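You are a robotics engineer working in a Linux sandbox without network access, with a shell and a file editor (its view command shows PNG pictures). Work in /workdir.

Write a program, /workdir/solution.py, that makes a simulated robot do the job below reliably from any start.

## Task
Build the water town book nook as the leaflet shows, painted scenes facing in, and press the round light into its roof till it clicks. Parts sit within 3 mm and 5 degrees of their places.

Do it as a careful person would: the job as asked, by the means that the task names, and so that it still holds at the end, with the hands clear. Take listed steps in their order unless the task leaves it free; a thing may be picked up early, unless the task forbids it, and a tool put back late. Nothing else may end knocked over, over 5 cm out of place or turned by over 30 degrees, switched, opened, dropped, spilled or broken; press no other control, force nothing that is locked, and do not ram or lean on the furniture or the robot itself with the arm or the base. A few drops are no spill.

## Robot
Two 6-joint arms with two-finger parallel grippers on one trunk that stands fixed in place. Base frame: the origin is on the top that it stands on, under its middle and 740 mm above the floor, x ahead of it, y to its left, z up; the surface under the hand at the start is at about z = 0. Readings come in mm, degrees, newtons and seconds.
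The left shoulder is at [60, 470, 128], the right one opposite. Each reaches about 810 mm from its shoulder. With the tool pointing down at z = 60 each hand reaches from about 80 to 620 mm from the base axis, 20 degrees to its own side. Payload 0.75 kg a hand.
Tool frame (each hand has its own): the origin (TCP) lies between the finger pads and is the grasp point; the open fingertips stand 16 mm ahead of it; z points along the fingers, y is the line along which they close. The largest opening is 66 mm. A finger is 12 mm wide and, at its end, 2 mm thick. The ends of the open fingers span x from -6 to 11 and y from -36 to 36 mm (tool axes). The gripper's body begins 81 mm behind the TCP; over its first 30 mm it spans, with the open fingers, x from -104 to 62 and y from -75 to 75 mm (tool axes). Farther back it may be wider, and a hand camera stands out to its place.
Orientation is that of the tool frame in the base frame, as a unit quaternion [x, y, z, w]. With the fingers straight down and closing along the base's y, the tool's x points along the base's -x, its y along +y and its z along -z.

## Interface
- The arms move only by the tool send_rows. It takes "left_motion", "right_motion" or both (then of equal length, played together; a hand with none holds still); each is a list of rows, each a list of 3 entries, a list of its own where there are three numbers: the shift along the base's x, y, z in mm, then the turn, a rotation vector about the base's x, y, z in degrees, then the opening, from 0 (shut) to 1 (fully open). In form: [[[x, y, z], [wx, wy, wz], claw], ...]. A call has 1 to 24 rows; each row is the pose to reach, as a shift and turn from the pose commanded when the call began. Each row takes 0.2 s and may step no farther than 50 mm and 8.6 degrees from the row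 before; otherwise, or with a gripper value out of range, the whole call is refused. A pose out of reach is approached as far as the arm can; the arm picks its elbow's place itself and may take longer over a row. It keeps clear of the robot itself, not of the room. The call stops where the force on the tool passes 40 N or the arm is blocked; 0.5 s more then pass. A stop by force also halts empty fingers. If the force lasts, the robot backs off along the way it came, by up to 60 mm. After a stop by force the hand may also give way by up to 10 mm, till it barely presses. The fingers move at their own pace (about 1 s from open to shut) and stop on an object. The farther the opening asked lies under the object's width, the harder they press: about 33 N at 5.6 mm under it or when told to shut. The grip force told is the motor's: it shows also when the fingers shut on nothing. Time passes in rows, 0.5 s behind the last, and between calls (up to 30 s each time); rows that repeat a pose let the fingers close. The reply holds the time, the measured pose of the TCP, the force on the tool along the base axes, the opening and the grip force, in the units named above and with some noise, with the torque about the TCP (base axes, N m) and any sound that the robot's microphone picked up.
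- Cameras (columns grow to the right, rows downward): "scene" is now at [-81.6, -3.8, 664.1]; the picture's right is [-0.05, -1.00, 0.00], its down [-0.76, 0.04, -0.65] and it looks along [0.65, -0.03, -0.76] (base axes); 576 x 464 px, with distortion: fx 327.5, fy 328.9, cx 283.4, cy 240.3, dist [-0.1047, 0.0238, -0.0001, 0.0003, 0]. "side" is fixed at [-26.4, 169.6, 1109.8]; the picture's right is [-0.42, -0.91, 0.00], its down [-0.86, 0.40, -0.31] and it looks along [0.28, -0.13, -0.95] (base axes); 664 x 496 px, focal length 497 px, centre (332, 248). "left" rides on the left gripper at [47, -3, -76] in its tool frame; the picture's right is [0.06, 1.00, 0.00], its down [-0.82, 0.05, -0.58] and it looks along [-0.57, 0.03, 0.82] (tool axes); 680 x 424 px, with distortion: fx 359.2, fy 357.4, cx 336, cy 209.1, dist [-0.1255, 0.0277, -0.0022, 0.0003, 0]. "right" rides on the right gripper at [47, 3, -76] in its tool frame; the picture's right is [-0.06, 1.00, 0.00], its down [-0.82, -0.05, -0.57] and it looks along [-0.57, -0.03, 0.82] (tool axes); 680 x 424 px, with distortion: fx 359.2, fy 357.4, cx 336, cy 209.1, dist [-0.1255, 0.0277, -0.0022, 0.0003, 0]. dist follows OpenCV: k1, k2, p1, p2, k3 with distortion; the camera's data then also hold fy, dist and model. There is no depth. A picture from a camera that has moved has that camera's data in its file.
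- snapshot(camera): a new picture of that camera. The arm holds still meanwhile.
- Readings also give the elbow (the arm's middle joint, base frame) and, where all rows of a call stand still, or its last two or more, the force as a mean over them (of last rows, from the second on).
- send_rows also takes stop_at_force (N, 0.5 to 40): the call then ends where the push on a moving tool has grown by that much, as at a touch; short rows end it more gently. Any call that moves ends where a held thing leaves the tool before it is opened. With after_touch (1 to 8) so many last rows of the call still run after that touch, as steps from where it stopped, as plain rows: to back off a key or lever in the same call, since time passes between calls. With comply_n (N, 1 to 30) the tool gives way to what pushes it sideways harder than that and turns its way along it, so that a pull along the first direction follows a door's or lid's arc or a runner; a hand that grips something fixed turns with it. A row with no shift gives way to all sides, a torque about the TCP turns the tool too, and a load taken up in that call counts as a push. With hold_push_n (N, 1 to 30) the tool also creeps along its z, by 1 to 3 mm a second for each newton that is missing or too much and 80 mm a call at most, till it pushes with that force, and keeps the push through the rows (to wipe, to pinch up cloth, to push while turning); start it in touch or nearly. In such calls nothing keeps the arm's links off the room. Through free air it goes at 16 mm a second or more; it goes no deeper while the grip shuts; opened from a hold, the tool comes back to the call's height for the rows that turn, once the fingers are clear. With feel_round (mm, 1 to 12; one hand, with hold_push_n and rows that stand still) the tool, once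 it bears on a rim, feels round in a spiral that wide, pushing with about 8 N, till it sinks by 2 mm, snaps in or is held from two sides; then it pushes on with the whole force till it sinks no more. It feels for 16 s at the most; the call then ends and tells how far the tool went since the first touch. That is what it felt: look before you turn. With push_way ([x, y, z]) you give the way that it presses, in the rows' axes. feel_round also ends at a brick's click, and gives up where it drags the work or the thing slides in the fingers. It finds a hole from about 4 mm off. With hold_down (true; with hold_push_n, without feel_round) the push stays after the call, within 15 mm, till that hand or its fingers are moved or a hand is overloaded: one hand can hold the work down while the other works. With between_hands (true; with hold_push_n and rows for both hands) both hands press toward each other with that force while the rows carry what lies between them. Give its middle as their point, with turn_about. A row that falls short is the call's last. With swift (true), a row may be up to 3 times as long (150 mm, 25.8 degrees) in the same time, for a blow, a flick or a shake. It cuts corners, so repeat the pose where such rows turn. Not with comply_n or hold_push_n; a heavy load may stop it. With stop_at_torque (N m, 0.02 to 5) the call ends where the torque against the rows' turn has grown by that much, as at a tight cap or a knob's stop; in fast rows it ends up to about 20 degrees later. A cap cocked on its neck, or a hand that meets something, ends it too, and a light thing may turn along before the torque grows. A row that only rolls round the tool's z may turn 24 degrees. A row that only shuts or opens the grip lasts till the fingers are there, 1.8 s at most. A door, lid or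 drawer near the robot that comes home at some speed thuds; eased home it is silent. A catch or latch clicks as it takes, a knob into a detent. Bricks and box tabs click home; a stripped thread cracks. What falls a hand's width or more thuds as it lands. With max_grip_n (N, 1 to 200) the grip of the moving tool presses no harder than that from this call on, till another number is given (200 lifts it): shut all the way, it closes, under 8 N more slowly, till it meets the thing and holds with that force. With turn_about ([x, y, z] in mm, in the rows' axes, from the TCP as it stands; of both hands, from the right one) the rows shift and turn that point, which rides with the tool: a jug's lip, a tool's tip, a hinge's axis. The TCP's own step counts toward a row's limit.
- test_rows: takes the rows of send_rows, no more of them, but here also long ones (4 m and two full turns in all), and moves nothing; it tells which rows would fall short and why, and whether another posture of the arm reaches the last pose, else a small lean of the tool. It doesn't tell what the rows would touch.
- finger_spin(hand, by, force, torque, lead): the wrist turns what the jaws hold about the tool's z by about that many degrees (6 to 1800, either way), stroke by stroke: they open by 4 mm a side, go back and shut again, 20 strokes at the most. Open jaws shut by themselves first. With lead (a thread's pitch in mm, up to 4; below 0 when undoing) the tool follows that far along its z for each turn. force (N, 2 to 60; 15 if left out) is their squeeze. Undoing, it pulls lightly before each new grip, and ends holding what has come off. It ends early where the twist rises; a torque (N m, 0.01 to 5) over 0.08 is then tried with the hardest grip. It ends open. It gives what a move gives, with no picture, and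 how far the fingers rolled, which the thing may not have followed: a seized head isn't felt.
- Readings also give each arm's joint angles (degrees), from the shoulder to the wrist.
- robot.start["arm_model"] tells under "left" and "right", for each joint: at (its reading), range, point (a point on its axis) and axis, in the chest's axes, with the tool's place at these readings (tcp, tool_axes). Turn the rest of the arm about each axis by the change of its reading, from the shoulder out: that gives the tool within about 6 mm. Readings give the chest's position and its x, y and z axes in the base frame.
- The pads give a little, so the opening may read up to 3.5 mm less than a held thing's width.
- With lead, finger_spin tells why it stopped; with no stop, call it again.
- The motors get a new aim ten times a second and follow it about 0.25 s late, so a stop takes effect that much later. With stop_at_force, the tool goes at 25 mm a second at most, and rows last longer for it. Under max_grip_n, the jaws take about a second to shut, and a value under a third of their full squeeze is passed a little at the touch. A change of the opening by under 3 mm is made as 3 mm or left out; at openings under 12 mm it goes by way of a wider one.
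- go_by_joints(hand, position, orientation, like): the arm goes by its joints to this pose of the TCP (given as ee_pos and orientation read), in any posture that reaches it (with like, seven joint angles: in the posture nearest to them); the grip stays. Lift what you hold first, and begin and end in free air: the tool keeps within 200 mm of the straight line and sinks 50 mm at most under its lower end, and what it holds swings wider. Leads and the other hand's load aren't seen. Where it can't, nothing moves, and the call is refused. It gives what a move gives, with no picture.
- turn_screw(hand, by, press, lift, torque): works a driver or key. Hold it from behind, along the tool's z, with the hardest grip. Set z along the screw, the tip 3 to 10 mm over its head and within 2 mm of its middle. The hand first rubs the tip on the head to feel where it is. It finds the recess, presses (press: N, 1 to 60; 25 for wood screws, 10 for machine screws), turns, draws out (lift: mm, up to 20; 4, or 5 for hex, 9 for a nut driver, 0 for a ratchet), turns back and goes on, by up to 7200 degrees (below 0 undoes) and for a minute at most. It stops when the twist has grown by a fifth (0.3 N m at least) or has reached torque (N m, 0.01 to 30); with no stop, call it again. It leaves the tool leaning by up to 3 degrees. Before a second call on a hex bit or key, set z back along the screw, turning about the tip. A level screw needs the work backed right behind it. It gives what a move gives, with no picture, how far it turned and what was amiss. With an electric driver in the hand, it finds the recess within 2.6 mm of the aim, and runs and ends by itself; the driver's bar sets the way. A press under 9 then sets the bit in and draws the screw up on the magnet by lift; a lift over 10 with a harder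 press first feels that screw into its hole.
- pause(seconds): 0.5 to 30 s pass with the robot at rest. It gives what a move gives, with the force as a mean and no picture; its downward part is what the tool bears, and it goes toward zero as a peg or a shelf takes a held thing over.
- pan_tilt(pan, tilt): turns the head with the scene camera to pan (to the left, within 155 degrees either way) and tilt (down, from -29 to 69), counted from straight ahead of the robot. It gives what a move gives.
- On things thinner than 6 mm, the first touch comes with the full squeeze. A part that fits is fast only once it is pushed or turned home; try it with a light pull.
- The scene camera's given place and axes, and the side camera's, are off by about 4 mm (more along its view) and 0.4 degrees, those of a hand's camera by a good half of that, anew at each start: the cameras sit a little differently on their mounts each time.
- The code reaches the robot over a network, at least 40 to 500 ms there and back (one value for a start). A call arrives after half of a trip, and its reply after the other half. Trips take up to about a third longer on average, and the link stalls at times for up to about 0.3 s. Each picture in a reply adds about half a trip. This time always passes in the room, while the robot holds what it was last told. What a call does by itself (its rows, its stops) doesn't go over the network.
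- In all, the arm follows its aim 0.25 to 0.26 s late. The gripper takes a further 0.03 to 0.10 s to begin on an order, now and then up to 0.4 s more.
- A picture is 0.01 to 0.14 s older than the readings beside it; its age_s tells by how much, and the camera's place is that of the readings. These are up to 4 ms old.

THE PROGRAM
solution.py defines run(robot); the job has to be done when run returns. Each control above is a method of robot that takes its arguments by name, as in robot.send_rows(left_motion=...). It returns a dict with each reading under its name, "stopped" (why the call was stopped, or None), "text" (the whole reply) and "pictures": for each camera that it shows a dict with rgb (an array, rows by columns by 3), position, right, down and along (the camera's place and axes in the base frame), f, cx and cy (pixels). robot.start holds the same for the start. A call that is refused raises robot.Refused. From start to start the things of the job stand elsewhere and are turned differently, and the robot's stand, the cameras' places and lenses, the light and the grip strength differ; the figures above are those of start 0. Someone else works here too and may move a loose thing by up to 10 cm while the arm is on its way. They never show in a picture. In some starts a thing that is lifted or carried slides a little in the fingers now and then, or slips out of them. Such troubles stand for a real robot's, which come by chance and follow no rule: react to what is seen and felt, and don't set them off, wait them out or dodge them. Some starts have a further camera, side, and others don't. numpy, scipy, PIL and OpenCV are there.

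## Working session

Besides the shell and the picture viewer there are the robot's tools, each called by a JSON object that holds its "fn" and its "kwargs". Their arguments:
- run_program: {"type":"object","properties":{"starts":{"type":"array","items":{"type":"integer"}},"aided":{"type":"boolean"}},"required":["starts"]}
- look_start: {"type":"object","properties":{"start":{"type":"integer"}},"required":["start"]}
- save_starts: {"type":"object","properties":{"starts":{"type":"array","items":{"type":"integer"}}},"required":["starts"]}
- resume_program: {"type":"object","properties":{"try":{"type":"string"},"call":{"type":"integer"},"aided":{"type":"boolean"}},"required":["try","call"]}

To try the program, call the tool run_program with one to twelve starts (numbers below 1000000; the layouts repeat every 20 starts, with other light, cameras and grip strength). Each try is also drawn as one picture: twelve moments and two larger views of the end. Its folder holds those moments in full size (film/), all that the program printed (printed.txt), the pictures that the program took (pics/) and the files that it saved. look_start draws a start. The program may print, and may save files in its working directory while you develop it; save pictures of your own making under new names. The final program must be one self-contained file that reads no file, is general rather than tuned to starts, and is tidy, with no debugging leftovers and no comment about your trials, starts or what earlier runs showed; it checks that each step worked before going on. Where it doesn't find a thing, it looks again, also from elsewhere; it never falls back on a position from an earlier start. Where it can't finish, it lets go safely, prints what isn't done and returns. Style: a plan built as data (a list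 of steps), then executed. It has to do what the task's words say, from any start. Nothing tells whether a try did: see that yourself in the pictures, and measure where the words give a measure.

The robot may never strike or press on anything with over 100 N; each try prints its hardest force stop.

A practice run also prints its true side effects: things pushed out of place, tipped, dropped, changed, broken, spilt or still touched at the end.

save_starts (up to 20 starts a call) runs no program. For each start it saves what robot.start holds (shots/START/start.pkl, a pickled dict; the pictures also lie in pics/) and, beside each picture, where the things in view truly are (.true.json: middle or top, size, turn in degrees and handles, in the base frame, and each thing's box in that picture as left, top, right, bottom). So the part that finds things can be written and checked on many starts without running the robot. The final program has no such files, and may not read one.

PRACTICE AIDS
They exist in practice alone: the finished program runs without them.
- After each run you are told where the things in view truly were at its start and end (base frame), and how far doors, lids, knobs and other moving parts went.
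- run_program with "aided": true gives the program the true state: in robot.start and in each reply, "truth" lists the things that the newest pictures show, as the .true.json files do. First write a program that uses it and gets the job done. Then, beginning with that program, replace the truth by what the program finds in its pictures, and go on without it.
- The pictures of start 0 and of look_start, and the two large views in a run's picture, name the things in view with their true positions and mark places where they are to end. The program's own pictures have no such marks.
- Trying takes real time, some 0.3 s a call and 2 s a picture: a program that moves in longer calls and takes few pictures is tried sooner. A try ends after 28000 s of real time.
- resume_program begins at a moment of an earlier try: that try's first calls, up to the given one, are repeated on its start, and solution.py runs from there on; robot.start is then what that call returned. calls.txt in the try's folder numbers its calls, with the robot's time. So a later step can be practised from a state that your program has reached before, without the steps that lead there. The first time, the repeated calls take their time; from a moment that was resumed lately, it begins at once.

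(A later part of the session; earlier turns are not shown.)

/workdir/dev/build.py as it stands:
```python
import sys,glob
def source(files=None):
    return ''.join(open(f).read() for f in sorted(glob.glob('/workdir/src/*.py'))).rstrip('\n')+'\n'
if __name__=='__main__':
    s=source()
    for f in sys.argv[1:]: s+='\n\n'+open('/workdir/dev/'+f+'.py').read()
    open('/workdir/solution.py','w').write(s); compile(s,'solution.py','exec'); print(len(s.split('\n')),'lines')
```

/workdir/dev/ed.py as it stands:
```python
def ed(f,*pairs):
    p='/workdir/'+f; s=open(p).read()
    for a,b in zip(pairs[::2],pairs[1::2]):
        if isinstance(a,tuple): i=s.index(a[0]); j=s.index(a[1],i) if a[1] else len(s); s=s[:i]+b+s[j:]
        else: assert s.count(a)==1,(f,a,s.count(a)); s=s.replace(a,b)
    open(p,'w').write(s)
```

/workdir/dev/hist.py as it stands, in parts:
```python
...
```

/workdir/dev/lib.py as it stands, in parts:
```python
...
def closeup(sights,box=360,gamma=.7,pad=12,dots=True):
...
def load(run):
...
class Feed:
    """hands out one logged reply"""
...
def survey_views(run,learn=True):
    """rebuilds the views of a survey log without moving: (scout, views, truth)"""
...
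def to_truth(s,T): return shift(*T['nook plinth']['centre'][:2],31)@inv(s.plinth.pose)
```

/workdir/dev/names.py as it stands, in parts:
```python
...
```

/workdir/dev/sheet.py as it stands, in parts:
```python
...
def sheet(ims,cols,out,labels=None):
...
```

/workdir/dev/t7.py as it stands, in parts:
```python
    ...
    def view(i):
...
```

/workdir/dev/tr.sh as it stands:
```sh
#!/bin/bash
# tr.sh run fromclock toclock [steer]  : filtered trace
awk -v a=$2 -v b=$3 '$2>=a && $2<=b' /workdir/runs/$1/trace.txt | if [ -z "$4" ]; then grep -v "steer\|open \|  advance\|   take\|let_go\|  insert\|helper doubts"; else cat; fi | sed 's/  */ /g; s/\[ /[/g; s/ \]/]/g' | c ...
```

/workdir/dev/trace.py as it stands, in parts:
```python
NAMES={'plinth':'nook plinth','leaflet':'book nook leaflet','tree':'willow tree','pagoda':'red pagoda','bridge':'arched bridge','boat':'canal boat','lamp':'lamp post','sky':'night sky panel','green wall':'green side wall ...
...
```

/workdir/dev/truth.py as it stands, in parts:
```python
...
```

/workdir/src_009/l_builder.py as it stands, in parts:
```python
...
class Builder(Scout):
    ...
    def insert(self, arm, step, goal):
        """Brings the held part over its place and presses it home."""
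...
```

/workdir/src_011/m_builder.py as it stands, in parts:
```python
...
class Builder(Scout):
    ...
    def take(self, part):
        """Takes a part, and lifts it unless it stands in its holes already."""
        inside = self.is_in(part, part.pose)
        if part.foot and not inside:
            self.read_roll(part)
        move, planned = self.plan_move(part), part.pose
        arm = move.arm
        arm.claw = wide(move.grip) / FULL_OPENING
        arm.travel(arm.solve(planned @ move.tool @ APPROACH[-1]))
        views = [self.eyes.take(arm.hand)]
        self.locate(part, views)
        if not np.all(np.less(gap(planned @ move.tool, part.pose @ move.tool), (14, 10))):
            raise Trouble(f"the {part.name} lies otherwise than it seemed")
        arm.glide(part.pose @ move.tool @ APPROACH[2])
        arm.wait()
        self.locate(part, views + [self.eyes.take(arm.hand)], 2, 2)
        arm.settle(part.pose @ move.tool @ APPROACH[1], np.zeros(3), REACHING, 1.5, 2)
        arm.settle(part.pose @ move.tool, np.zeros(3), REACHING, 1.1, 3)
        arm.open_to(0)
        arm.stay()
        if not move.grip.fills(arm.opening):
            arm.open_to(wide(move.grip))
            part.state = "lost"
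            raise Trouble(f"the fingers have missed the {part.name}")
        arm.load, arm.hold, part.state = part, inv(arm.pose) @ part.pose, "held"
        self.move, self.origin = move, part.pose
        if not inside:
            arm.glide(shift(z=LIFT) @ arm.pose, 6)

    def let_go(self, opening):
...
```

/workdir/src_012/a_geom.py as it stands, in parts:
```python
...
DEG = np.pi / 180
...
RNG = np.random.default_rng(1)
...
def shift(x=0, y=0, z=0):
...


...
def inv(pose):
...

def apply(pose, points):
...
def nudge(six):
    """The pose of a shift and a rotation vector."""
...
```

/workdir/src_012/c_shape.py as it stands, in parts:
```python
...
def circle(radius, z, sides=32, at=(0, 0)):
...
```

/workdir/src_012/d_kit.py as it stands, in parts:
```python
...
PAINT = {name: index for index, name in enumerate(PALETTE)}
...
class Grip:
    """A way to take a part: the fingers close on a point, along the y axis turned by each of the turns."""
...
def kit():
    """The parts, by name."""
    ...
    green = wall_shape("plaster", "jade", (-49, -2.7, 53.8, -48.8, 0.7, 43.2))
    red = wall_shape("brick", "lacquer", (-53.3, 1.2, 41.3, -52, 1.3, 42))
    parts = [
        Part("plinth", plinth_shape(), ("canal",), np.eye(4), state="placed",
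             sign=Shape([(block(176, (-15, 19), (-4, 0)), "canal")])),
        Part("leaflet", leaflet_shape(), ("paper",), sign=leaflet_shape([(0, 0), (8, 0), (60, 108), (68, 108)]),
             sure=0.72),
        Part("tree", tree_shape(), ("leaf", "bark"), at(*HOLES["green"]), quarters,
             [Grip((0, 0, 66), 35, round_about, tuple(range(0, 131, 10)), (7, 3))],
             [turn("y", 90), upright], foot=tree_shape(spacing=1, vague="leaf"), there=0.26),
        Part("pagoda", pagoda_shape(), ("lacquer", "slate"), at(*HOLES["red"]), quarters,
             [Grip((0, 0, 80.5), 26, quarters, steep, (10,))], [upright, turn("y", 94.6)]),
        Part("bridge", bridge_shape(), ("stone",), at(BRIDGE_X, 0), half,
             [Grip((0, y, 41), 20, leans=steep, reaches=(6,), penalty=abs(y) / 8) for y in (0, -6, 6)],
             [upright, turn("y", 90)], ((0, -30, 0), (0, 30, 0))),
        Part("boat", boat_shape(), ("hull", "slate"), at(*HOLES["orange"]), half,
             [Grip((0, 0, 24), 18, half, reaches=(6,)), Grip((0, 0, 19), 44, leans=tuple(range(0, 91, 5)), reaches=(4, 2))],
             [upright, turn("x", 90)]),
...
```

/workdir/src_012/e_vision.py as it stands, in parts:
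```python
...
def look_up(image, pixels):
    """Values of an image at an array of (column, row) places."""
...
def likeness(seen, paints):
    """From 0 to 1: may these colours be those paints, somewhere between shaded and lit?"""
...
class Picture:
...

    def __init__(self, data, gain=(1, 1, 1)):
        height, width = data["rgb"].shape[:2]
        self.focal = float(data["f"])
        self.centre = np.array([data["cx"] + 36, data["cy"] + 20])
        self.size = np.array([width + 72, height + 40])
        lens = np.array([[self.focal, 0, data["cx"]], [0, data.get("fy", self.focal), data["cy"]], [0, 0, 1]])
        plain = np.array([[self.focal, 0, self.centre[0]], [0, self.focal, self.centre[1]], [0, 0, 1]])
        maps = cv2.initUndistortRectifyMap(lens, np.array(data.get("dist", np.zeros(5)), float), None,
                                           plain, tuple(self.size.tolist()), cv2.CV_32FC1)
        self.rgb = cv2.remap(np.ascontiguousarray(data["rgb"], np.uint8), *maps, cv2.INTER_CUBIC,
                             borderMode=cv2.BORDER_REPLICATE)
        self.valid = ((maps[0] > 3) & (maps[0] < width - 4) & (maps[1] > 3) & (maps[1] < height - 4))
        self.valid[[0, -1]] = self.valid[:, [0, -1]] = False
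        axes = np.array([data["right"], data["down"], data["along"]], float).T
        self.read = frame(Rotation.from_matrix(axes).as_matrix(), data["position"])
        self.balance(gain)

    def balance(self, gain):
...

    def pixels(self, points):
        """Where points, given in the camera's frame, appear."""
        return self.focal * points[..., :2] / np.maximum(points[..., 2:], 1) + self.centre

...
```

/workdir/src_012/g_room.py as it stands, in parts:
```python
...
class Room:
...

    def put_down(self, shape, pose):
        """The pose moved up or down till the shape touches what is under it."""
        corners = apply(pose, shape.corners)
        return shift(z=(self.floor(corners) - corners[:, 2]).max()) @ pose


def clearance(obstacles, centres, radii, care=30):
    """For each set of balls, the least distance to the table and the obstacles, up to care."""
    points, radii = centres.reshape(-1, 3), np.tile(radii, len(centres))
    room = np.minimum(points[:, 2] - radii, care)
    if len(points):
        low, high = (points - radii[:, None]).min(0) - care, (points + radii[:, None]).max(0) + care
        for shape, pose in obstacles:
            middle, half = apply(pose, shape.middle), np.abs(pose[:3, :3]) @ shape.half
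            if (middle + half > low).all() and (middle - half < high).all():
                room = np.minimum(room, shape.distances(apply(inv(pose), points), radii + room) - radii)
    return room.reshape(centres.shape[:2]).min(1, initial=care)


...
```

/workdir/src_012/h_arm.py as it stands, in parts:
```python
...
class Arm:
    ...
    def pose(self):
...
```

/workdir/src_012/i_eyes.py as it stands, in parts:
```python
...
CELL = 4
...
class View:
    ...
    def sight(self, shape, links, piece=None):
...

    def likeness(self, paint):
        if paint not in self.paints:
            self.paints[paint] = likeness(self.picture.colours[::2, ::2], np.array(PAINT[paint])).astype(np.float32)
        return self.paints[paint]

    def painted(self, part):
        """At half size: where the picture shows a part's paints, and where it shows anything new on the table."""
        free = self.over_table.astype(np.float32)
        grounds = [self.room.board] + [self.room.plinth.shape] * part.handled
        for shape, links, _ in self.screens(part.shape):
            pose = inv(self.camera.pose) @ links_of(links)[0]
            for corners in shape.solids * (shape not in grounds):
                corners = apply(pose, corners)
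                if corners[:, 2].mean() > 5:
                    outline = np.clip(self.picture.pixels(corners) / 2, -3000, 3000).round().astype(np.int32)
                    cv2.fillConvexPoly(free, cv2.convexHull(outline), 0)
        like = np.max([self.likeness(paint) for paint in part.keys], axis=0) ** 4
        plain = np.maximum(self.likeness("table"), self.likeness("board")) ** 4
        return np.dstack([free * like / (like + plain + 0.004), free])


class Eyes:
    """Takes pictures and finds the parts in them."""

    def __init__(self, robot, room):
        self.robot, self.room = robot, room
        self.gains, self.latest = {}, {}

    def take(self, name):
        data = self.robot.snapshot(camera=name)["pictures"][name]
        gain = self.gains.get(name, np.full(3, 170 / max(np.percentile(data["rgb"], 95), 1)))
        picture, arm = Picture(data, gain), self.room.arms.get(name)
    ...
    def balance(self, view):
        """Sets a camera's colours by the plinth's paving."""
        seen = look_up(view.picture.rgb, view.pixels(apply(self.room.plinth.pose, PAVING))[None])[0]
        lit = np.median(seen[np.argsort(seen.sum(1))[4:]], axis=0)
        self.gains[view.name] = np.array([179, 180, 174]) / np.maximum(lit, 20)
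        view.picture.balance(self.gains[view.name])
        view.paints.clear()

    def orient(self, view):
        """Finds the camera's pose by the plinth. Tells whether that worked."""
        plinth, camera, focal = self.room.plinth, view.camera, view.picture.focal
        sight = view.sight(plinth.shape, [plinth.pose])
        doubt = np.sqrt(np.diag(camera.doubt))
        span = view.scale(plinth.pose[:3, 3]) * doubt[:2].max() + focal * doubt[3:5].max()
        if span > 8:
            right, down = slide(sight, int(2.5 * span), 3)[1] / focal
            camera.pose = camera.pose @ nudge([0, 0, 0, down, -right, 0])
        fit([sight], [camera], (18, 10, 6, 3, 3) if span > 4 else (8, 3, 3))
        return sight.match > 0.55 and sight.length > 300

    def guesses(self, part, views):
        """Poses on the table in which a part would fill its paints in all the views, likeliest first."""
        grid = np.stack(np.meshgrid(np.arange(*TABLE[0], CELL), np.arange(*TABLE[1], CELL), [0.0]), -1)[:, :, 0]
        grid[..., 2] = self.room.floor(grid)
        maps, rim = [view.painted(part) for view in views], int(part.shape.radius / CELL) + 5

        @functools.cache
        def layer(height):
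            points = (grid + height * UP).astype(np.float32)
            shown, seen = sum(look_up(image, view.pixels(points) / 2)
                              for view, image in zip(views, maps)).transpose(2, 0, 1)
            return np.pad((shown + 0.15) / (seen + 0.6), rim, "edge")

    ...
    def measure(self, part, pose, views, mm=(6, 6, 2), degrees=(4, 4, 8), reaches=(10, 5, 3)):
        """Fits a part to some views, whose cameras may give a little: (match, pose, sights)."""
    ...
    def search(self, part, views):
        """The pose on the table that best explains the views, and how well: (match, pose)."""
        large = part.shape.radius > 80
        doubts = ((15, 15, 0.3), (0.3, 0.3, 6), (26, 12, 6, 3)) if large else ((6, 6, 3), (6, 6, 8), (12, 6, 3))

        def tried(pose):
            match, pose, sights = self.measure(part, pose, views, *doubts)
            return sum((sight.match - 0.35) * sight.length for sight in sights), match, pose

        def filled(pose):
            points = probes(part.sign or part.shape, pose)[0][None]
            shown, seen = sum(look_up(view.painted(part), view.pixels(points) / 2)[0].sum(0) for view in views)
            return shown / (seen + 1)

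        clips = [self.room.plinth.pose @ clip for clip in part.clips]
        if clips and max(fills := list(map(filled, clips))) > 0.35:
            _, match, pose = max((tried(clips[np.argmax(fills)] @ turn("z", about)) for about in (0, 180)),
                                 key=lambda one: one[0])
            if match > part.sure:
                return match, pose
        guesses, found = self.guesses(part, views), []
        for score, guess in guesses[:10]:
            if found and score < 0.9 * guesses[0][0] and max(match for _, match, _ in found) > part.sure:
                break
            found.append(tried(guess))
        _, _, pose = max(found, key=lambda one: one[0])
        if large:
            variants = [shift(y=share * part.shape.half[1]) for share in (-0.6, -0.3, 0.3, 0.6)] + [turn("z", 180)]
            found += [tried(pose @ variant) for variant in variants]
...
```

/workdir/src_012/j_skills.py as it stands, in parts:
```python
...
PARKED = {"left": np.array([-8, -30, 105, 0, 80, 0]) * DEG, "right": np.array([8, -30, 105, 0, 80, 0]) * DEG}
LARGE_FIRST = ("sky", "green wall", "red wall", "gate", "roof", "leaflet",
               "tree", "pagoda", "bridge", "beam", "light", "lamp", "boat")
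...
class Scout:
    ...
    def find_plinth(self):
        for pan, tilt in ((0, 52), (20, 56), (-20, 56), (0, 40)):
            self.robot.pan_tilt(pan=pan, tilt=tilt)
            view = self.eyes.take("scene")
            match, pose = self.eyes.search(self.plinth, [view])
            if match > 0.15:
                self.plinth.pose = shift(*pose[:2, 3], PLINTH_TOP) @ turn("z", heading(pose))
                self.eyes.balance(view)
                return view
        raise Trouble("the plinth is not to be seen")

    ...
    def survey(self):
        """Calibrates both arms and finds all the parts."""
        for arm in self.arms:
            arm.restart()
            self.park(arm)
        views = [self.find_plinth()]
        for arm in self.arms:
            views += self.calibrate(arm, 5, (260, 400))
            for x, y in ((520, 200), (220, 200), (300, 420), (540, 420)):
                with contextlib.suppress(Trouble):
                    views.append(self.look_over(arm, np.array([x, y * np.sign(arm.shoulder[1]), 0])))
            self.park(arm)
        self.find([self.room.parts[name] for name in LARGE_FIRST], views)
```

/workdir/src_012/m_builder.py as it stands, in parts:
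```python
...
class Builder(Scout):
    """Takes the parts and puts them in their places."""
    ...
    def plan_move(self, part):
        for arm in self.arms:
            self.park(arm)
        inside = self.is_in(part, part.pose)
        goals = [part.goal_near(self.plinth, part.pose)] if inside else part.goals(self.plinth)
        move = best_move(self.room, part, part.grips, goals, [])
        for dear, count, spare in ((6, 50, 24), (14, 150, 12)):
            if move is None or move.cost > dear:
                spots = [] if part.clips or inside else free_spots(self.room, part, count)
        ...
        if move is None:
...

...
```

```bash
cd /workdir && for s in 112 113 100; do echo == $s; python dev/hist.py 012_start$s roof | tail -5 | cut -d' ' -f1,2,5- | tr '\n' ';'; echo; python dev/hist.py 012_start$s sky | tail -2| cut -d' ' -f1,2,6- | tr '\n' ';'; echo; done; awk '/move light/{f=1} f' runs/012_start113/trace.txt | sed -e 's/  */ /g' | cut -c1-170 | tail -32
```

```text
== 112
625 1194 [320, -35, 197, 90, 0];626 1195 [320, -35, 190, 90, 0];627 1197 [319, -36, 185, 90, 0];670 1271 [318, -33, 186, 90, 1];681 1286 [318, -36, 185, 90, 0];
360 739 [399, -37, 113, -90, 0];361 741 [397, -34, 100, -90, 1];
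== 113
620 1322 [319, -35, 197, -90, 0];629 1338 [319, -34, 190, -90, 0];630 1340 [319, -35, 185, -90, 0];700 1466 [319, -31, 185, -90, 0];701 1468 [318, -34, 185, -90, 0];
375 838 [398, -34, 102, -90, 0];376 839 [398, -35, 99, -90, 1];
== 100
628 1397 [319, -34, 198, -90, 0];635 1408 [318, -33, 191, -90, 0];636 1410 [319, -35, 185, -90, 0];681 1504 [317, -30, 186, -90, 1];682 1506 [319, -33, 185, -90, 0];
391 929 [398, -35, 99, -90, 0];681 1504 [397, -32, 100, -90, 1];
 675 1426.1 steer l [ 1.6 -0.5 -1.5] [ 0.3 -0.3 0. ] -> [ 0.8 0.2 -0.7] [ 0.4 -0.2 -0. ] F [ 2.5 -6.6 3.5]
 676 1427.6 steer l [ 0.8 0.2 -0.7] [ 0.4 -0.2 -0. ] -> [ 0.7 -1.1 -2.9] [ 0.2 -0.1 0.1] F [-5.1 9.6 -6.6]
 677 1429.0 steer l [ 0.7 -1.1 -2.9] [ 0.2 -0.1 0.1] -> [-0. 0.9 -1.7] [ 0.6 0.2 -0. ] F [ 2.5 -5.2 4.1]
 678 1430.4 steer l [-0. 0.9 -6.7] [ 0.6 0.2 -0. ] -> [-1.2 0.1 2.6] [ 0. 0.2 -0.1] F [ 4.2 -8.4 3.2]
 679 1432.3 bear 6 moved [-1.1 0.7 -6.6] [ 0.7 0.4 -0.1] F [-0.8 1. 5.4] w 38.4
 680 1433.8 steer l [-0. -0.6 -1.7] [-0.6 -0.2 0. ] -> [ 0. 0.7 -1.8] [-0.3 -0.3 0.1] F [ 2.5 -4.5 3.7]
 681 1435.2 steer l [ 0. 0.7 -1.8] [-0.3 -0.3 0.1] -> [ 0. 0.7 -1.8] [-0.3 -0.3 0.1] F [ 1.3 -4.2 4.7]
 682 1437.2 bear 7 moved [ 0.2 0.1 -0.5] [ 0.1 -0.1 0. ] F [-2.7 6.3 6.8] w 38.4
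 685 1438.5 study o84 [0.71 0.92] tip [0.2 0.4 1.7] [ 0.7 0.3 -0. ] ERR [-0.3 0.9 0.2] 20 slip [ 0.1 0.7 -0.7] [ 0.1 0.1 -0.1] cam [0.8, 1.3] lean [-1.5]
 685 1438.5 DIVE light 0 True q3 52
 686 1441.5 bear 0 moved [ 0.8 -0.5 0.6] [ 0. -0.2 0. ] F [-0.5 1. -1. ] w 38.4
 686 1441.5 let_go
 687 1443.3 open l 64 -> 64.4
 688 1446.2 check
 691 1447.5 study o85 [0.95 0.93] tip [ 0.4 -0. 2. ] [-0.3 -0.2 -0. ] ERR [ 0.3 0.5 -0.5] 20 slip [-0.1 0.2 -0.4] [-0.3 1.1 -0. ] cam [0.8, 1.6] lean [-1.1]
 691 1447.5 CHECK light placed [-0. -0.4 2. ] [-0.1 0.4 -0. ]
 691 1447.5 press
 693 1450.5 locate o86 0.93 [ 0.3 -0.9 0.5] [-0.2 0.2 0.1]
 694 1453.7 steer l [ 2.7 -6.8 -20.3] [0.2 0.2 0.1] -> [ 0.8 -0.9 -0.3] [ 0.2 -0.1 -0. ] F [ 3.1 -7.1 4.2]
 695 1455.1 steer l [ 0.8 -0.9 -0.3] [ 0.2 -0.1 -0. ] -> [-0. 0.4 -0.2] [ 0.6 0.2 -0.1] F [ 2.3 -4.1 1.5]
 696 1456.7 steer l [-0. 0.4 -5.2] [ 0.6 0.2 -0.1] -> [ 0.3 -0.1 2. ] [ 0.4 0.1 -0.1] F [ 6.2 -11.3 8. ]
 697 1458.1 steer l [ 0.3 -0.1 2. ] [ 0.4 0.1 -0.1] -> [ 0.3 -0.4 -0.3] [ 0.4 0.1 -0.1] F [-3.2 6.2 -4.6]
 698 1459.7 steer l [ 0.3 -0.4 -4.3] [ 0.4 0.1 -0.1] -> [-0.2 0.4 -1.9] [ 0.5 0.2 -0.1] F [ 5.6 -10.4 8.5]
 699 1461.7 bear 6 moved [-0.4 0.8 -0.3] [ 0. -0. -0.] F [-0.9 -2.3 10.5] w 25.4
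 700 1463.7 bear 11 moved [-0.4 0.4 -0.4] [0.2 0.1 0. ] F [ 0.1 0.2 14.4] w 25.4
 700 1465.7 REPLY send_rows {'heard': 'snap'}
 701 1465.7 bear 16 moved [ 0. 1. -0.3] [ 0.1 -0. 0.1] F [ 4.9 -10.7 22.1] w 25.4
 702 1467.6 bear 0 moved [0.5 0.1 0.4] [-0.1 -0.2 -0. ] F [ 3.9 -6.2 3.8] w 25.4
 703 1470.4 check
 706 1471.7 study o87 [0.95 0.9 ] tip [ 0. -0.1 0.7] [-0.3 -0.2 -0. ] ERR [0.6 0.5 0.2] 20 slip [-1.3 1.7 -1.8] [ 0.2 -0.3 -0. ] cam [0.7, 1.9] lean [-1.4]
 706 1471.7 CHECK light placed [-0.1 -0. 0.7] [-0.2 0.3 -0. ]
 706 1471.7 recover
```

```bash
cd /workdir && python - <<'E'
import json,pickle,glob,collections,numpy as np
J=json.load(open('/workdir/shots/0/pics/000_scene.true.json'))
print(collections.Counter(k for t in (J if isinstance(J,list) else J['things']) for k in t))
# mean true offsets at the end and right after each placement, over all aided runs
exec(open('/workdir/dev/trace.py').readline())
import sys; sys.path.insert(0,'/workdir/dev'); import build; exec(build.source()); K=kit()
D=collections.defaultdict(list)
for d in glob.glob('/workdir/runs/01[12]*/log.pkl'):
    L=pickle.load(open(d,'rb')); T={t['name']:t for e in L for t in e[2].get('truth',[])}; p=T['nook plinth']
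    for n,part in K.items():
        if n in('plinth','leaflet'): continue
        e=np.array(T[NAMES[n]]['centre'])-p['centre']-(0,0,11)-apply(part.place,part.shape.middle)
        if abs(e).max()<4: D[n].append(e)
for n,v in D.items(): print(n,len(v),np.mean(v,0).round(2),np.std(v,0).round(2))
E
```

```text
Counter({'name': 15, 'centre': 15, 'size': 15, 'yaw': 15, 'tilt': 15, 'foot_top_z': 15, 'box': 14})
tree 15 [0.2  0.13 0.  ] [0.54 0.34 0.  ]
pagoda 15 [0.27 0.   0.  ] [0.44 0.37 0.  ]
bridge 16 [0.19 0.12 0.  ] [0.53 0.33 0.  ]
boat 16 [0.   0.06 0.5 ] [0.   0.24 0.  ]
lamp 16 [0.12 0.06 0.  ] [0.33 0.24 0.  ]
sky 15 [-0.27  0.33  0.  ] [0.44 0.47 0.  ]
green wall 15 [-0.2  0.   0. ] [0.4  0.82 0.  ]
red wall 15 [-0.13  0.    0.  ] [0.5  0.37 0.  ]
gate 15 [-0.27  0.2   0.  ] [0.44 0.4  0.  ]
beam 14 [-0.29 -0.07  0.  ] [0.59 0.8  0.  ]
roof 15 [-1.27  0.4   0.  ] [0.44 0.71 0.  ]
light 15 [-1.27  0.4   0.  ] [0.44 0.71 0.  ]
```

View /workdir/runs/012_start113/film.png

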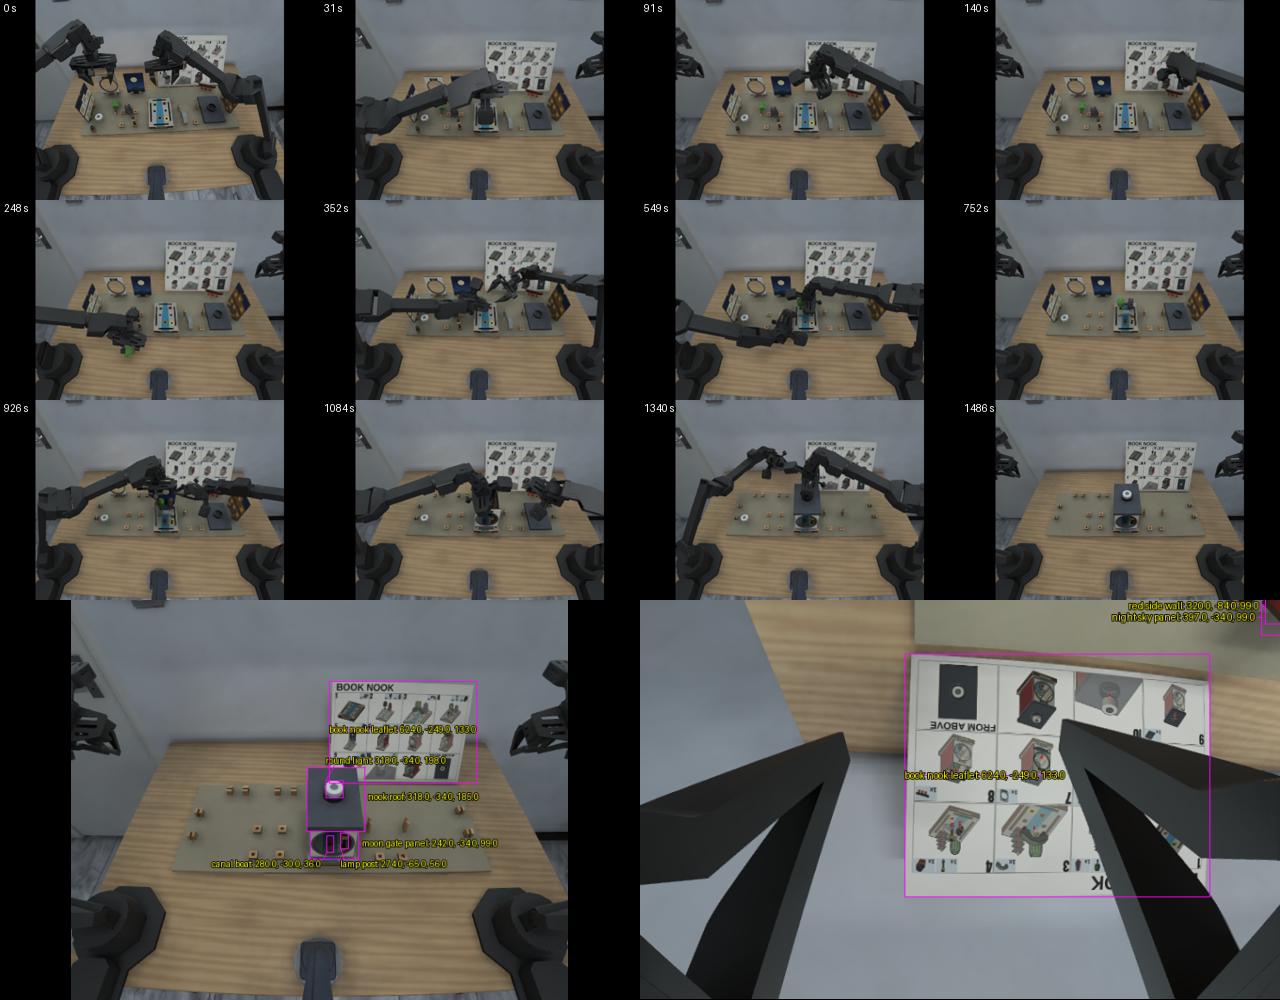

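```bash
cd /workdir && export OMP_NUM_THREADS=1 OPENBLAS_NUM_THREADS=1 && cat dev/replay.py; grep -n "colours\b\|\.rgb\|paints\b" src/e_vision.py src/i_eyes.py src/j_skills.py | grep -v "shape.colours"; cat dev/lib.py | head -50
```

```text
# replay.py SRC RUN: replays a log with that source (writes to /tmp/replay/RUN)
import sys,glob,os,pickle,cv2
src,run_=sys.argv[1:3]; L=pickle.load(open(f'/workdir/runs/{run_}/log.pkl','rb'))
os.makedirs('/tmp/replay/'+run_,exist_ok=True); os.chdir('/tmp/replay/'+run_)
exec(''.join(open(f).read() for f in sorted(glob.glob(f'/workdir/{src}/*.py'))+['/workdir/dev/%s.py'%n for n in ('rec','trace','e2')]))
def unpack(r): return dict(r,pictures={k:dict(v,rgb=cv2.imdecode(v['rgb'],1)) for k,v in r.get('pictures',{}).items()})
class Replay:
    class Refused(Exception): pass
    def __init__(s): s.start=unpack(L[0][2]); s.log=L[:1]; s.clock=0
    def __getattr__(s,name):
        def call(**kw):
            e=L[len(s.log)]
            if e[0]!=name: raise SystemExit('diverged at %d %s %s'%(len(s.log),name,e[0]))
            s.log=L[:len(s.log)+1]; s.clock=e[2].get('clock',s.clock); return unpack(e[2])
        return call
run(Replay()); print('replayed')
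src/e_vision.py:13:def likeness(seen, paints):
src/e_vision.py:14:    """From 0 to 1: may these colours be those paints, somewhere between shaded and lit?"""
src/e_vision.py:15:    lit, shaded = COLOURS[paints, 0], COLOURS[paints, 1]
src/e_vision.py:20:    return np.where(paints == PAINT["any"], 1, 1 / (1 + (tint / 0.09) ** 2 + (np.log(light) / 0.4) ** 2) ** 2)
src/e_vision.py:35:        self.rgb = cv2.remap(np.ascontiguousarray(data["rgb"], np.uint8), *maps, cv2.INTER_CUBIC,
src/e_vision.py:44:        self.colours = cv2.GaussianBlur(self.rgb * (np.array(gain, np.float32) / 255), (0, 0), 0.8)
src/e_vision.py:78:        self.inside = np.choose(main, colours.T)
src/e_vision.py:79:        self.outside = np.where(marked | fold, np.choose(1 - main, colours.T), PAINT["any"])
src/e_vision.py:101:        before, after = look_up(picture.colours, places - side), look_up(picture.colours, places + side)
src/e_vision.py:102:        seen = (before + after + look_up(picture.colours, places)) / 3
src/e_vision.py:245:    inner, outer = look_up(sight.picture.colours, places - across), look_up(sight.picture.colours, places + across)
src/i_eyes.py:31:        self.paints = {}
src/i_eyes.py:59:        if paint not in self.paints:
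src/i_eyes.py:60:            self.paints[paint] = likeness(self.picture.colours[::2, ::2], np.array(PAINT[paint])).astype(np.float32)
src/i_eyes.py:61:        return self.paints[paint]
src/i_eyes.py:64:        """At half size: where the picture shows a part's paints, and where it shows anything new on the table."""
src/i_eyes.py:102:        """Sets a camera's colours by the plinth's paving."""
src/i_eyes.py:103:        seen = look_up(view.picture.rgb, view.pixels(apply(self.room.plinth.pose, PAVING))[None])[0]
src/i_eyes.py:107:        view.paints.clear()
src/i_eyes.py:122:        """Poses on the table in which a part would fill its paints in all the views, likeliest first."""
import sys,pickle,time,glob,json,os; sys.path.insert(0,'/workdir/dev')
import build; exec(build.source())
from truth import truth
from sheet import sheet
np.set_printoptions(suppress=True,linewidth=200,precision=2)
exec(open('/workdir/dev/names.py').read())
def overlay(view,sights,gamma=.7,z=1):
    p=view.picture; im=np.ascontiguousarray((255*np.clip(p.rgb/255.,0,1)**gamma).astype(np.uint8)[:,:,::-1])
    if z!=1: im=cv2.resize(im,None,fx=z,fy=z,interpolation=cv2.INTER_CUBIC)
    for s in sights:
        e=s.edges(1500)
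        if not len(e): continue
        o,st=e.evidence(p,3); good=(st*np.exp(-.5*o**2)).max(1)
        for u,g in zip((e.pixels+.5)*z-.5,good): cv2.circle(im,(int(round(u[0])),int(round(u[1]))),0 if z<3 else 1,(0,255,0) if g>.25 else (255,0,255),-1)
    return im
def closeup(sights,box=360,gamma=.7,pad=12,dots=True):
    p=sights[0].picture; im=np.ascontiguousarray((255*np.clip(p.rgb/255.,0,1)**gamma).astype(np.uint8)[:,:,::-1])
    E=[s.edges(1500) for s in sights]
    px=p.pixels(apply(inv(links_of(sights[0].camera)[0])@links_of(sights[0].links)[0],sights[0].shape.corners)); px=np.clip(px,0,p.size)
    lo,hi=px.min(0)-pad,px.max(0)+pad; z=box/(hi-lo).max(); c=(lo+hi)/2
    f=-1 if links_of(sights[0].camera)[0][2,1]>0 else 1
    M=np.array([[f*z,0,box/2-f*z*c[0]],[0,f*z,box/2-f*z*c[1]]])
    out=cv2.warpAffine(im,M,(box,box),flags=cv2.INTER_CUBIC)
    for e in E:
        if not len(e) or not dots: continue
        o,s=e.evidence(p,3); good=(s*np.exp(-.5*o**2)).max(1)
        for u,g in zip(e.pixels@M[:,:2].T+M[:,2],good): cv2.circle(out,(int(round(u[0])),int(round(u[1]))),1 if z>2.5 else 0,(0,255,0) if g>.25 else (255,0,255),-1)
    return out
def load(run):
    L=pickle.load(open(f'/workdir/runs/{run}/log.pkl','rb'))
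    for e in L:
        for v in e[2].get('pictures',{}).values(): v['rgb']=cv2.imdecode(v['rgb'],1)
    return L
class EndOfLog(BaseException): pass
class Replay:
    replaying=True
    class Refused(Exception): pass
    def __init__(s,run,stop=10**9): s.log=load(run); s.start=s.log[0][2]; s.k=0; s.stop=stop; s.clock=0; s.note={}; s.warned=False
    def __getattr__(s,name):
        def call(**kw):
            s.k+=1
            if s.k>=min(len(s.log),s.stop): raise EndOfLog(f'end {s.k} {name}')
            n,kw0,rep,_=s.log[s.k]
            if n!=name: raise EndOfLog(f'diverged at {s.k}: {name} vs {n}')
            if n=='send_rows' and not s.warned:
                for k in kw0:
                    if k.endswith('motion') and (k not in kw or len(kw[k])!=len(kw0[k]) or np.abs(np.array(kw[k][-1][0])-kw0[k][-1][0]).max()>.5): print('(motion differs at',s.k,')'); s.warned=True
            if 'refused' in rep: raise s.Refused(rep['refused'])
            s.clock=rep.get('clock',s.clock); return rep
        return call
```

```bash
cd /workdir && export OMP_NUM_THREADS=1 OPENBLAS_NUM_THREADS=1 && cat > /tmp/mem.py <<'E'
exec(open('/workdir/dev/lib.py').read())
import resource
s,V,T=survey_views('007_start1'); t=time.time(); print(len(V),'views', resource.getrusage(0).ru_maxrss//1024,'MB')
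for n in LARGE_FIRST:
    p=s.room.parts[n]; m,pose=s.eyes.search(p,V); print(n,round(m,2),end='; ')
    if m>.52: p.pose=pose
print(resource.getrusage(0).ru_maxrss//1024,'MB',round(time.time()-t),'s')
E
python /tmp/mem.py; cat > /tmp/p4.py <<'E'
import sys; sys.path.insert(0,'/workdir/dev')
from ed import ed
ed('src/e_vision.py',
 '''        self.rgb = cv2.remap(np.ascontiguousarray(data["rgb"], np.uint8), *maps, cv2.INTER_CUBIC,
                             borderMode=cv2.BORDER_REPLICATE)
''','''        rgb = np.ascontiguousarray(data["rgb"], np.uint8)
        rgb = cv2.remap(rgb, *maps, cv2.INTER_CUBIC, borderMode=cv2.BORDER_REPLICATE)
        self.rgb, self.gain = cv2.GaussianBlur(rgb, (0, 0), 0.8), gain
''',
 'def __init__(self, data, gain=(1, 1, 1)):','def __init__(self, data, gain):',
 ('        self.balance(gain)\n','    def pixels(self, points):'),'''
    def colours(self, pixels):
        return look_up(self.rgb, pixels) * np.float32(self.gain / 255)

''',
 'look_up(picture.colours, places - side), look_up(picture.colours, places + side)','picture.colours(places - side), picture.colours(places + side)',
 'look_up(picture.colours, places)','picture.colours(places)',
 'look_up(sight.picture.colours, places - across), look_up(sight.picture.colours, places + across)','sight.picture.colours(places - across), sight.picture.colours(places + across)')
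ed('src/i_eyes.py',
 '        self.paints = {}\n','',
 ('    def likeness(self, paint):','    def painted'),'''    def likeness(self, paints):
        """At half size: how much the picture looks like any of these paints."""
        colours = self.picture.rgb[::2, ::2] * np.float32(self.picture.gain / 255)
        return np.max([likeness(colours, np.array(PAINT[paint])) for paint in paints], axis=0).astype(np.float32) ** 4

    @functools.cached_property
    def plain(self):
        return self.likeness(("table", "board"))

''',
 ('        like = np.max([self.likeness','\n\nclass Eyes'),'''        like = self.likeness(part.keys)
        return np.dstack([free * like / (like + self.plain + 0.004), free])
''',
 ('        self.gains[view.name] = np.array([179','\n    def orient'),'''        view.picture.gain = self.gains[view.name] = np.array([179, 180, 174]) / np.maximum(lit, 20)
''',
 'def guesses(self, part, views):','def guesses(self, part, views, maps):',
 'maps, rim = [view.painted(part) for view in views], int(part.shape.radius / CELL) + 5','rim = int(part.shape.radius / CELL) + 5',
 '''        large = part.shape.radius > 80
''','''        large, maps = part.shape.radius > 80, [view.painted(part) for view in views]
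''',
 'sum(look_up(view.painted(part), view.pixels(points) / 2)[0].sum(0) for view in views)','sum(look_up(image, view.pixels(points) / 2)[0].sum(0) for view, image in zip(views, maps))',
 'self.guesses(part, views), []','self.guesses(part, views, maps), []')
E
python /tmp/p4.py; sed -n '/def survey_views/,$p' dev/lib.py | head -30; python /tmp/mem.py
```

```text
21 views 242 MB
sky 0.78; green wall 0.6; red wall 0.85; gate 0.72; roof 0.82; leaflet 0.9; tree 0.71; pagoda 0.62; bridge 0.79; beam 0.82; light 0.91; lamp 0.7; boat 0.63; 434 MB 28 s
def survey_views(run,learn=True):
    """rebuilds the views of a survey log without moving: (scout, views, truth)"""
    L=load(run); rob=Feed(L[0][2]); s=Scout(rob); V=[]; T={t['name']:t for e in L[::-1] for t in e[2].get('truth',[])}
    for n,kw,rep,_ in L[1:]:
        if 'left_ee_pos' in rep:
            for a in s.arms: a.take_in(rep)
        if n=='snapshot':
            rob.rep=rep; v=s.eyes.take(kw['camera']); V.append(v); v.ok=False
            if v.arm is None:
                m,pose=s.eyes.search(s.plinth,[v]); v.m=m
                if m>.15: s.plinth.pose=shift(*pose[:2,3],PLINTH_TOP)@turn('z',heading(pose)); s.eyes.balance(v)
            elif learn:
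                v.prior=v.camera.pose.copy()
                if len(v.arm.calibration.seen)<6 and s.eyes.orient(v): s.eyes.balance(v); v.arm.calibration.learn(v.read,v.camera); v.ok=True
                else: v.camera.pose=v.prior; v.camera.spread=v.camera.doubt
    return s,V,T

def true_pose(s,part,T):
    """rough true pose in the scout's frame (upright parts only)"""
    t=T[NAMES[part.name]]; off=s.plinth.pose@inv(shift(*T['nook plinth']['centre'][:2],31))
    return off@shift(*t['centre'])@turn('z',t['yaw']+(180 if 'wall' in part.name else 90))@shift(*-part.shape.middle)
def to_truth(s,T): return shift(*T['nook plinth']['centre'][:2],31)@inv(s.plinth.pose)
21 views 158 MB
sky 0.78; green wall 0.6; red wall 0.85; gate 0.71; roof 0.82; leaflet 0.9; tree 0.7; pagoda 0.62; bridge 0.79; beam 0.82; light 0.91; lamp 0.7; boat 0.63; 216 MB 27 s
```

```bash
cd /workdir && export OMP_NUM_THREADS=1 OPENBLAS_NUM_THREADS=1 && python - <<'E'
import sys; sys.path.insert(0,'/workdir/dev')
from ed import ed
ed('src/j_skills.py','''                self.eyes.balance(view)
                return view
''','''                self.eyes.balance(view)
                return
''','''        views = [self.find_plinth()]
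''','''        self.find_plinth()
        views = [self.eyes.take("scene")]
''')
ed('src/d_kit.py','''             [Grip((0, 0, 66), 35, round_about, tuple(range(0, 131, 10)), (7, 3))],
''','''             [Grip((0, 0, 66), 35, round_about, tuple(range(0, 131, 10)), (7, 3)),
              Grip((0, 0, 36), 8, round_about, tuple(range(60, 131, 10)), (5,), penalty=8)],
''')
E
cat > dev/g5.py <<'E'
# g5.py RUN STATE PART: plans a move from a saved state
exec(open('/workdir/dev/lib.py').read())
run,state,name=sys.argv[1:4]
S=pickle.load(open(f'/workdir/runs/{run}/state_{state}.pkl','rb')); L=pickle.load(open(f'/workdir/runs/{run}/log.pkl','rb'))
b=Builder(Feed(L[0][2])); b.room.searching=False
for n,(p,s) in S['parts'].items(): b.room.parts[n].pose,b.room.parts[n].state=p,s
for a in b.arms: c=a.calibration; c.values,c.spread,c.seen,c.mount_seen=S['arms'][a.hand]['cal']; a.read=PARKED[a.hand].copy()
b.park=lambda a:None; part=b.room.parts[name]; P0=part.pose; print(apply(P0,[(0,0,0),(0,0,96)]))
for k in range(int(sys.argv[4])):
    part.pose=P0@nudge(np.r_[RNG.normal(size=3)*1.,RNG.normal(size=3)*np.array([1,1,20 if part.foot else 1])*DEG]) if k else P0
    t=time.time()
    try: m=b.plan_move(part); print(m.arm.hand,round(m.cost,1),m.grip.point,m.grip.spare,m.final,m.target[:3,3],'lean %.0f'%(np.arccos(-(part.pose@m.tool)[2,2])/DEG),round(time.time()-t))
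    except Trouble as e: print(e)
E
python dev/g5.py 012_start111 pagoda tree 5; dev/tr.sh 012_start111 150 300 | cut -c1-150
```

```text
[[513.19 320.24  21.62]
 [440.56 383.    23.11]]
left 10.1 (0, 0, 36) 12 False [142.29  64.36  16.24] lean 32 14
left 10.8 (0, 0, 36) 24 False [168.01 244.3   15.3 ] lean 27 7
no hand can take the tree where it lies
left 10.1 (0, 0, 36) 24 False [197.27 101.31  15.59] lean 27 7
left 11.2 (0, 0, 36) 24 False [193.96  55.21  15.88] lean 24 6
 64 192.7 found 21 views; missing []
 64 192.7 read_roll
 71 214.7 locate o1 0.68 [4.5 -1.2 5.3] [-1.4 -0.4 0.]
 71 214.7 locate o2 0.67 [-0.9 -0.1 -1.1] [-0.2 0.3 0.]
 71 214.7 roll o3 3.0
 73 225.5 TROUBLE in plan_move no hand can take the tree where it lies
 73 225.5 recover
 73 225.5 read_roll
 80 260.2 locate o4 0.67 [0.7 -0.1 0.3] [0. -0.3 -0.]
 80 260.2 locate o5 0.69 [-1.3 0.1 -0.5] [0.2 1. 0.]
 80 260.2 roll o6 -0.4
 82 270.4 TROUBLE in plan_move no hand can take the tree where it lies
 82 270.4 recover
 82 270.4 read_roll
 87 291.4 locate o7 0.71 [3.2 1.4 2.8] [0.6 -1.6 0.]
 87 291.4 locate o8 0.7 [-1.5 -0.4 -1.] [-0.2 0.8 -0.]
 87 291.4 roll o9 -1.3
```

```bash
cd /workdir && export OMP_NUM_THREADS=1 OPENBLAS_NUM_THREADS=1 && python - <<'E'
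import sys; sys.path.insert(0,'/workdir/dev')
from ed import ed
ed('src/g_room.py',('    def put_down(self','\n\ndef clearance'),'''    def put_down(self, shape, pose, fall=np.inf):
        """The pose moved up, or down by a fall at most, till the shape touches what is under it."""
        corners = apply(pose, shape.corners)
        floor = self.floor(corners[:, None] + circle(3, 0, 4)).min(1)
        return shift(z=max((floor - corners[:, 2]).max(), -fall)) @ pose
''')
ed('src/m_builder.py','''        goals = [part.goal_near''','''        if not inside:
            part.pose = self.room.put_down(part.shape, part.pose, 0)
        goals = [part.goal_near''')
E
python dev/g5.py 012_start111 pagoda tree 6
```

```text
[[513.19 320.24  21.62]
 [440.56 383.    23.11]]
left 9.3 (0, 0, 36) 24 False [474.43  21.64  25.24] lean 30 7
left 8.0 (0, 0, 66) 24 False [349.17 247.65  25.28] lean 25 7
left 10.0 (0, 0, 66) 12 False [323.91 259.13  24.55] lean 43 13
left 8.1 (0, 0, 66) 24 False [342.64 277.48  24.83] lean 24 6
left 10.1 (0, 0, 36) 24 False [241.85 203.15  24.44] lean 30 8
left 8.3 (0, 0, 66) 24 False [162.67 219.23  18.06] lean 25 6
```

```bash
cd /workdir && dev/tr.sh 012_start116 755 975 | cut -c1-170; grep -h found runs/012_start*/trace.txt | cut -c1-80; awk '$2>755 && $2<885' runs/012_start116/calls.txt | head -20
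```

```text
 266 755.4 bear 0 moved [-0.2 0.2 0.3] [0.2 0. -0.] F [-0.5 0.3 -0.9] w 19.2
 268 760.1 check
 271 761.5 study o29 [0.7 0.76] tip [0. -0.3 0.1] [0.1 0.3 0.2] ERR [0.1 -0.4 0.1] 0 slip [0.2 -0.4 -0.5] [-0.3 -1.2 0.] cam [0.2, 0.8]
 271 761.5 CHECK bridge placed [0. -0.3 0.1] [0.1 0.3 0.2]
 271 761.5 find_again
 307 874.7 found 13 views; missing []
 308 880.5 move boat left cost 5.0 lean 55 [175. 137. 0.]
 311 893.4 locate o30 0.6 [0.1 -2.9 -0.2] [-0.7 0.2 0.9]
 314 897.2 locate o31 0.58 [-0.1 1. 0.6] [0.1 -0.1 0.1]
 321 910.7 lay_down
 327 931.0 bear 3 moved [-0.7 1. -2.8] [0.4 0.3 0.2] F [-1.5 -1.5 2.] w 42.9
 328 933.1 bear 0 moved [0.4 0.7 0.] [0.2 -0.2 0.1] F [1.2 2.2 0.9] w 42.9
 332 945.6 move boat left cost 2.0 lean 0 final
 335 954.0 locate o32 0.65 [-1.7 1.9 -1.] [-0.4 0.2 -0.5]
 338 957.9 locate o33 0.66 [0.1 -0. -0.2] [-0.1 -0. -0.]
  62  226.5 found 21 views; missing []
  53  138.8 found 19 views; missing []
 111  300.5 found 4 views; missing []
  55  183.0 found 20 views; missing []
  55  138.7 found 19 views; missing []
  64  192.7 found 21 views; missing []
  56  130.6 found 19 views; missing []
  68  177.5 found 4 views; missing []
  55  146.6 found 19 views; missing []
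  56  161.2 found 19 views; missing []
  56  140.7 found 19 views; missing []
  96  336.5 found 31 views; missing ['boat']
 307  874.7 found 13 views; missing []
265 755.4 s send_rows
266 757.3 s send_rows
267 760.1 s send_rows
268 761.5 s pause
269 761.8 s snapshot
270 762.5 s snapshot
271 763.2 s snapshot
272 769.7 s send_rows
273 772.2 s send_rows
274 776.5 s send_rows
275 776.8 s snapshot
276 780.7 s send_rows
277 781.0 s snapshot
278 788.2 s send_rows
279 792.5 s send_rows
280 792.8 s snapshot
281 797.5 s send_rows
282 797.8 s snapshot
283 803.5 s send_rows
284 803.9 s snapshot
```

```bash
cd /workdir && export OMP_NUM_THREADS=1 OPENBLAS_NUM_THREADS=1 && cat > dev/t11.py <<'E'
# t11.py RUN LASTCALL PART: repeats a survey's search for one part
exec(open('/workdir/dev/lib.py').read())
run,last,name=sys.argv[1],int(sys.argv[2]),sys.argv[3]
def load(run):
    L=pickle.load(open(f'/workdir/runs/{run}/log.pkl','rb'))[:last]
    for e in L:
        for v in e[2].get('pictures',{}).values(): v['rgb']=cv2.imdecode(v['rgb'],1)
    return L
s,V,T=survey_views(run); S=pickle.load(open(f'/workdir/runs/{run}/state_tree.pkl','rb'))
for n,(p,st) in S['parts'].items():
    if n not in(name,'plinth'): s.room.parts[n].pose=p
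part=s.room.parts[name]; true=apply(inv(to_truth(s,T)),T[NAMES[name]]['centre']); print('true',true)
for n in (19,len(V)):
    views=V[:n]; maps=[v.painted(part) for v in views]
    for sc,g in s.eyes.guesses(part,views,maps)[:6]:
        m,pose,si=s.eyes.measure(part,g,views,(6,6,3),(6,6,8),(12,6,3)); print(round(sc,2),apply(g,part.shape.middle)-true,g[:3,2],round(m,2),apply(pose,part.shape.middle)-true,pose[:3,2],len(si))
    m,pose=s.eyes.search(part,views); print('search',round(m,2),apply(pose,part.shape.middle)-true,pose[:3,2])
m,pose,si=s.eyes.measure(part,pose,views,2,2,(3,)); si=sorted(si,key=lambda x:-x.length)[:8]
sheet([closeup([x],300) for x in si],4,'/workdir/v/a.png',['%.2f %d'%(x.match,x.length) for x in si])
E
python dev/t11.py 012_start116 97 boat
```

```text
true [186.19 242.09   9.  ]
0.61 [ 1.81 -2.09  0.  ] [-0.97  0.26  0.  ] 0.49 [ 1.17 -0.41 -0.76] [-0.93  0.36 -0.03] 9
0.57 [-2.19 -2.09  0.  ] [ 0.97 -0.26  0.  ] 0.3 [ 0.83 -0.82 -1.14] [ 0.93 -0.36  0.06] 9
0.56 [-2.19 -6.09  0.  ] [0.26 0.97 0.  ] 0.18 [-4.63 -3.8  -0.75] [ 0.1   0.99 -0.02] 9
0.56 [ 1.81 -2.09  0.  ] [-0.5  -0.87  0.  ] 0.14 [-1.63  5.05 -1.69] [-0.6  -0.8  -0.04] 9
0.41 [ 553.81 -174.09    0.  ] [0.97 0.26 0.  ] 0.14 [ 544.07 -175.62   -2.68] [0.98 0.21 0.03] 2
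0.41 [  1.81 -10.09   9.5 ] [0. 0. 1.] 0.14 [ -0.77 -11.92   3.83] [0.05 0.12 0.99] 9
search 0.49 [ 1.09 -0.45 -0.7 ] [-0.93  0.36 -0.03]
0.61 [ 1.81 -2.09  0.  ] [-0.87  0.5   0.  ] 0.5 [ 1.06 -0.55 -0.78] [-0.93  0.36 -0.02] 21
0.57 [-2.19  1.91  0.  ] [ 0.26 -0.97  0.  ] 0.1 [ 2.34  0.9  -1.92] [ 0.62 -0.78 -0.05] 19
0.56 [-2.19 -2.09  0.  ] [ 0.97 -0.26  0.  ] 0.3 [ 0.84 -0.83 -1.03] [ 0.93 -0.36  0.05] 20
0.55 [ 1.81 -2.09  0.  ] [0.71 0.71 0.  ] 0.11 [ 2.17  2.31 -3.84] [0.56 0.82 0.11] 20
0.43 [-90.19 129.91   0.  ] [ 0.26 -0.97  0.  ] 0.17 [-88.9  136.27  -2.15] [-0.01 -1.   -0.  ] 10
0.43 [-90.19 125.91   0.  ] [-0.26  0.97  0.  ] 0.06 [-91.62 121.43   1.67] [-0.17  0.98  0.11] 10
search 0.51 [ 1.06 -0.55 -0.79] [-0.93  0.36 -0.02]
```

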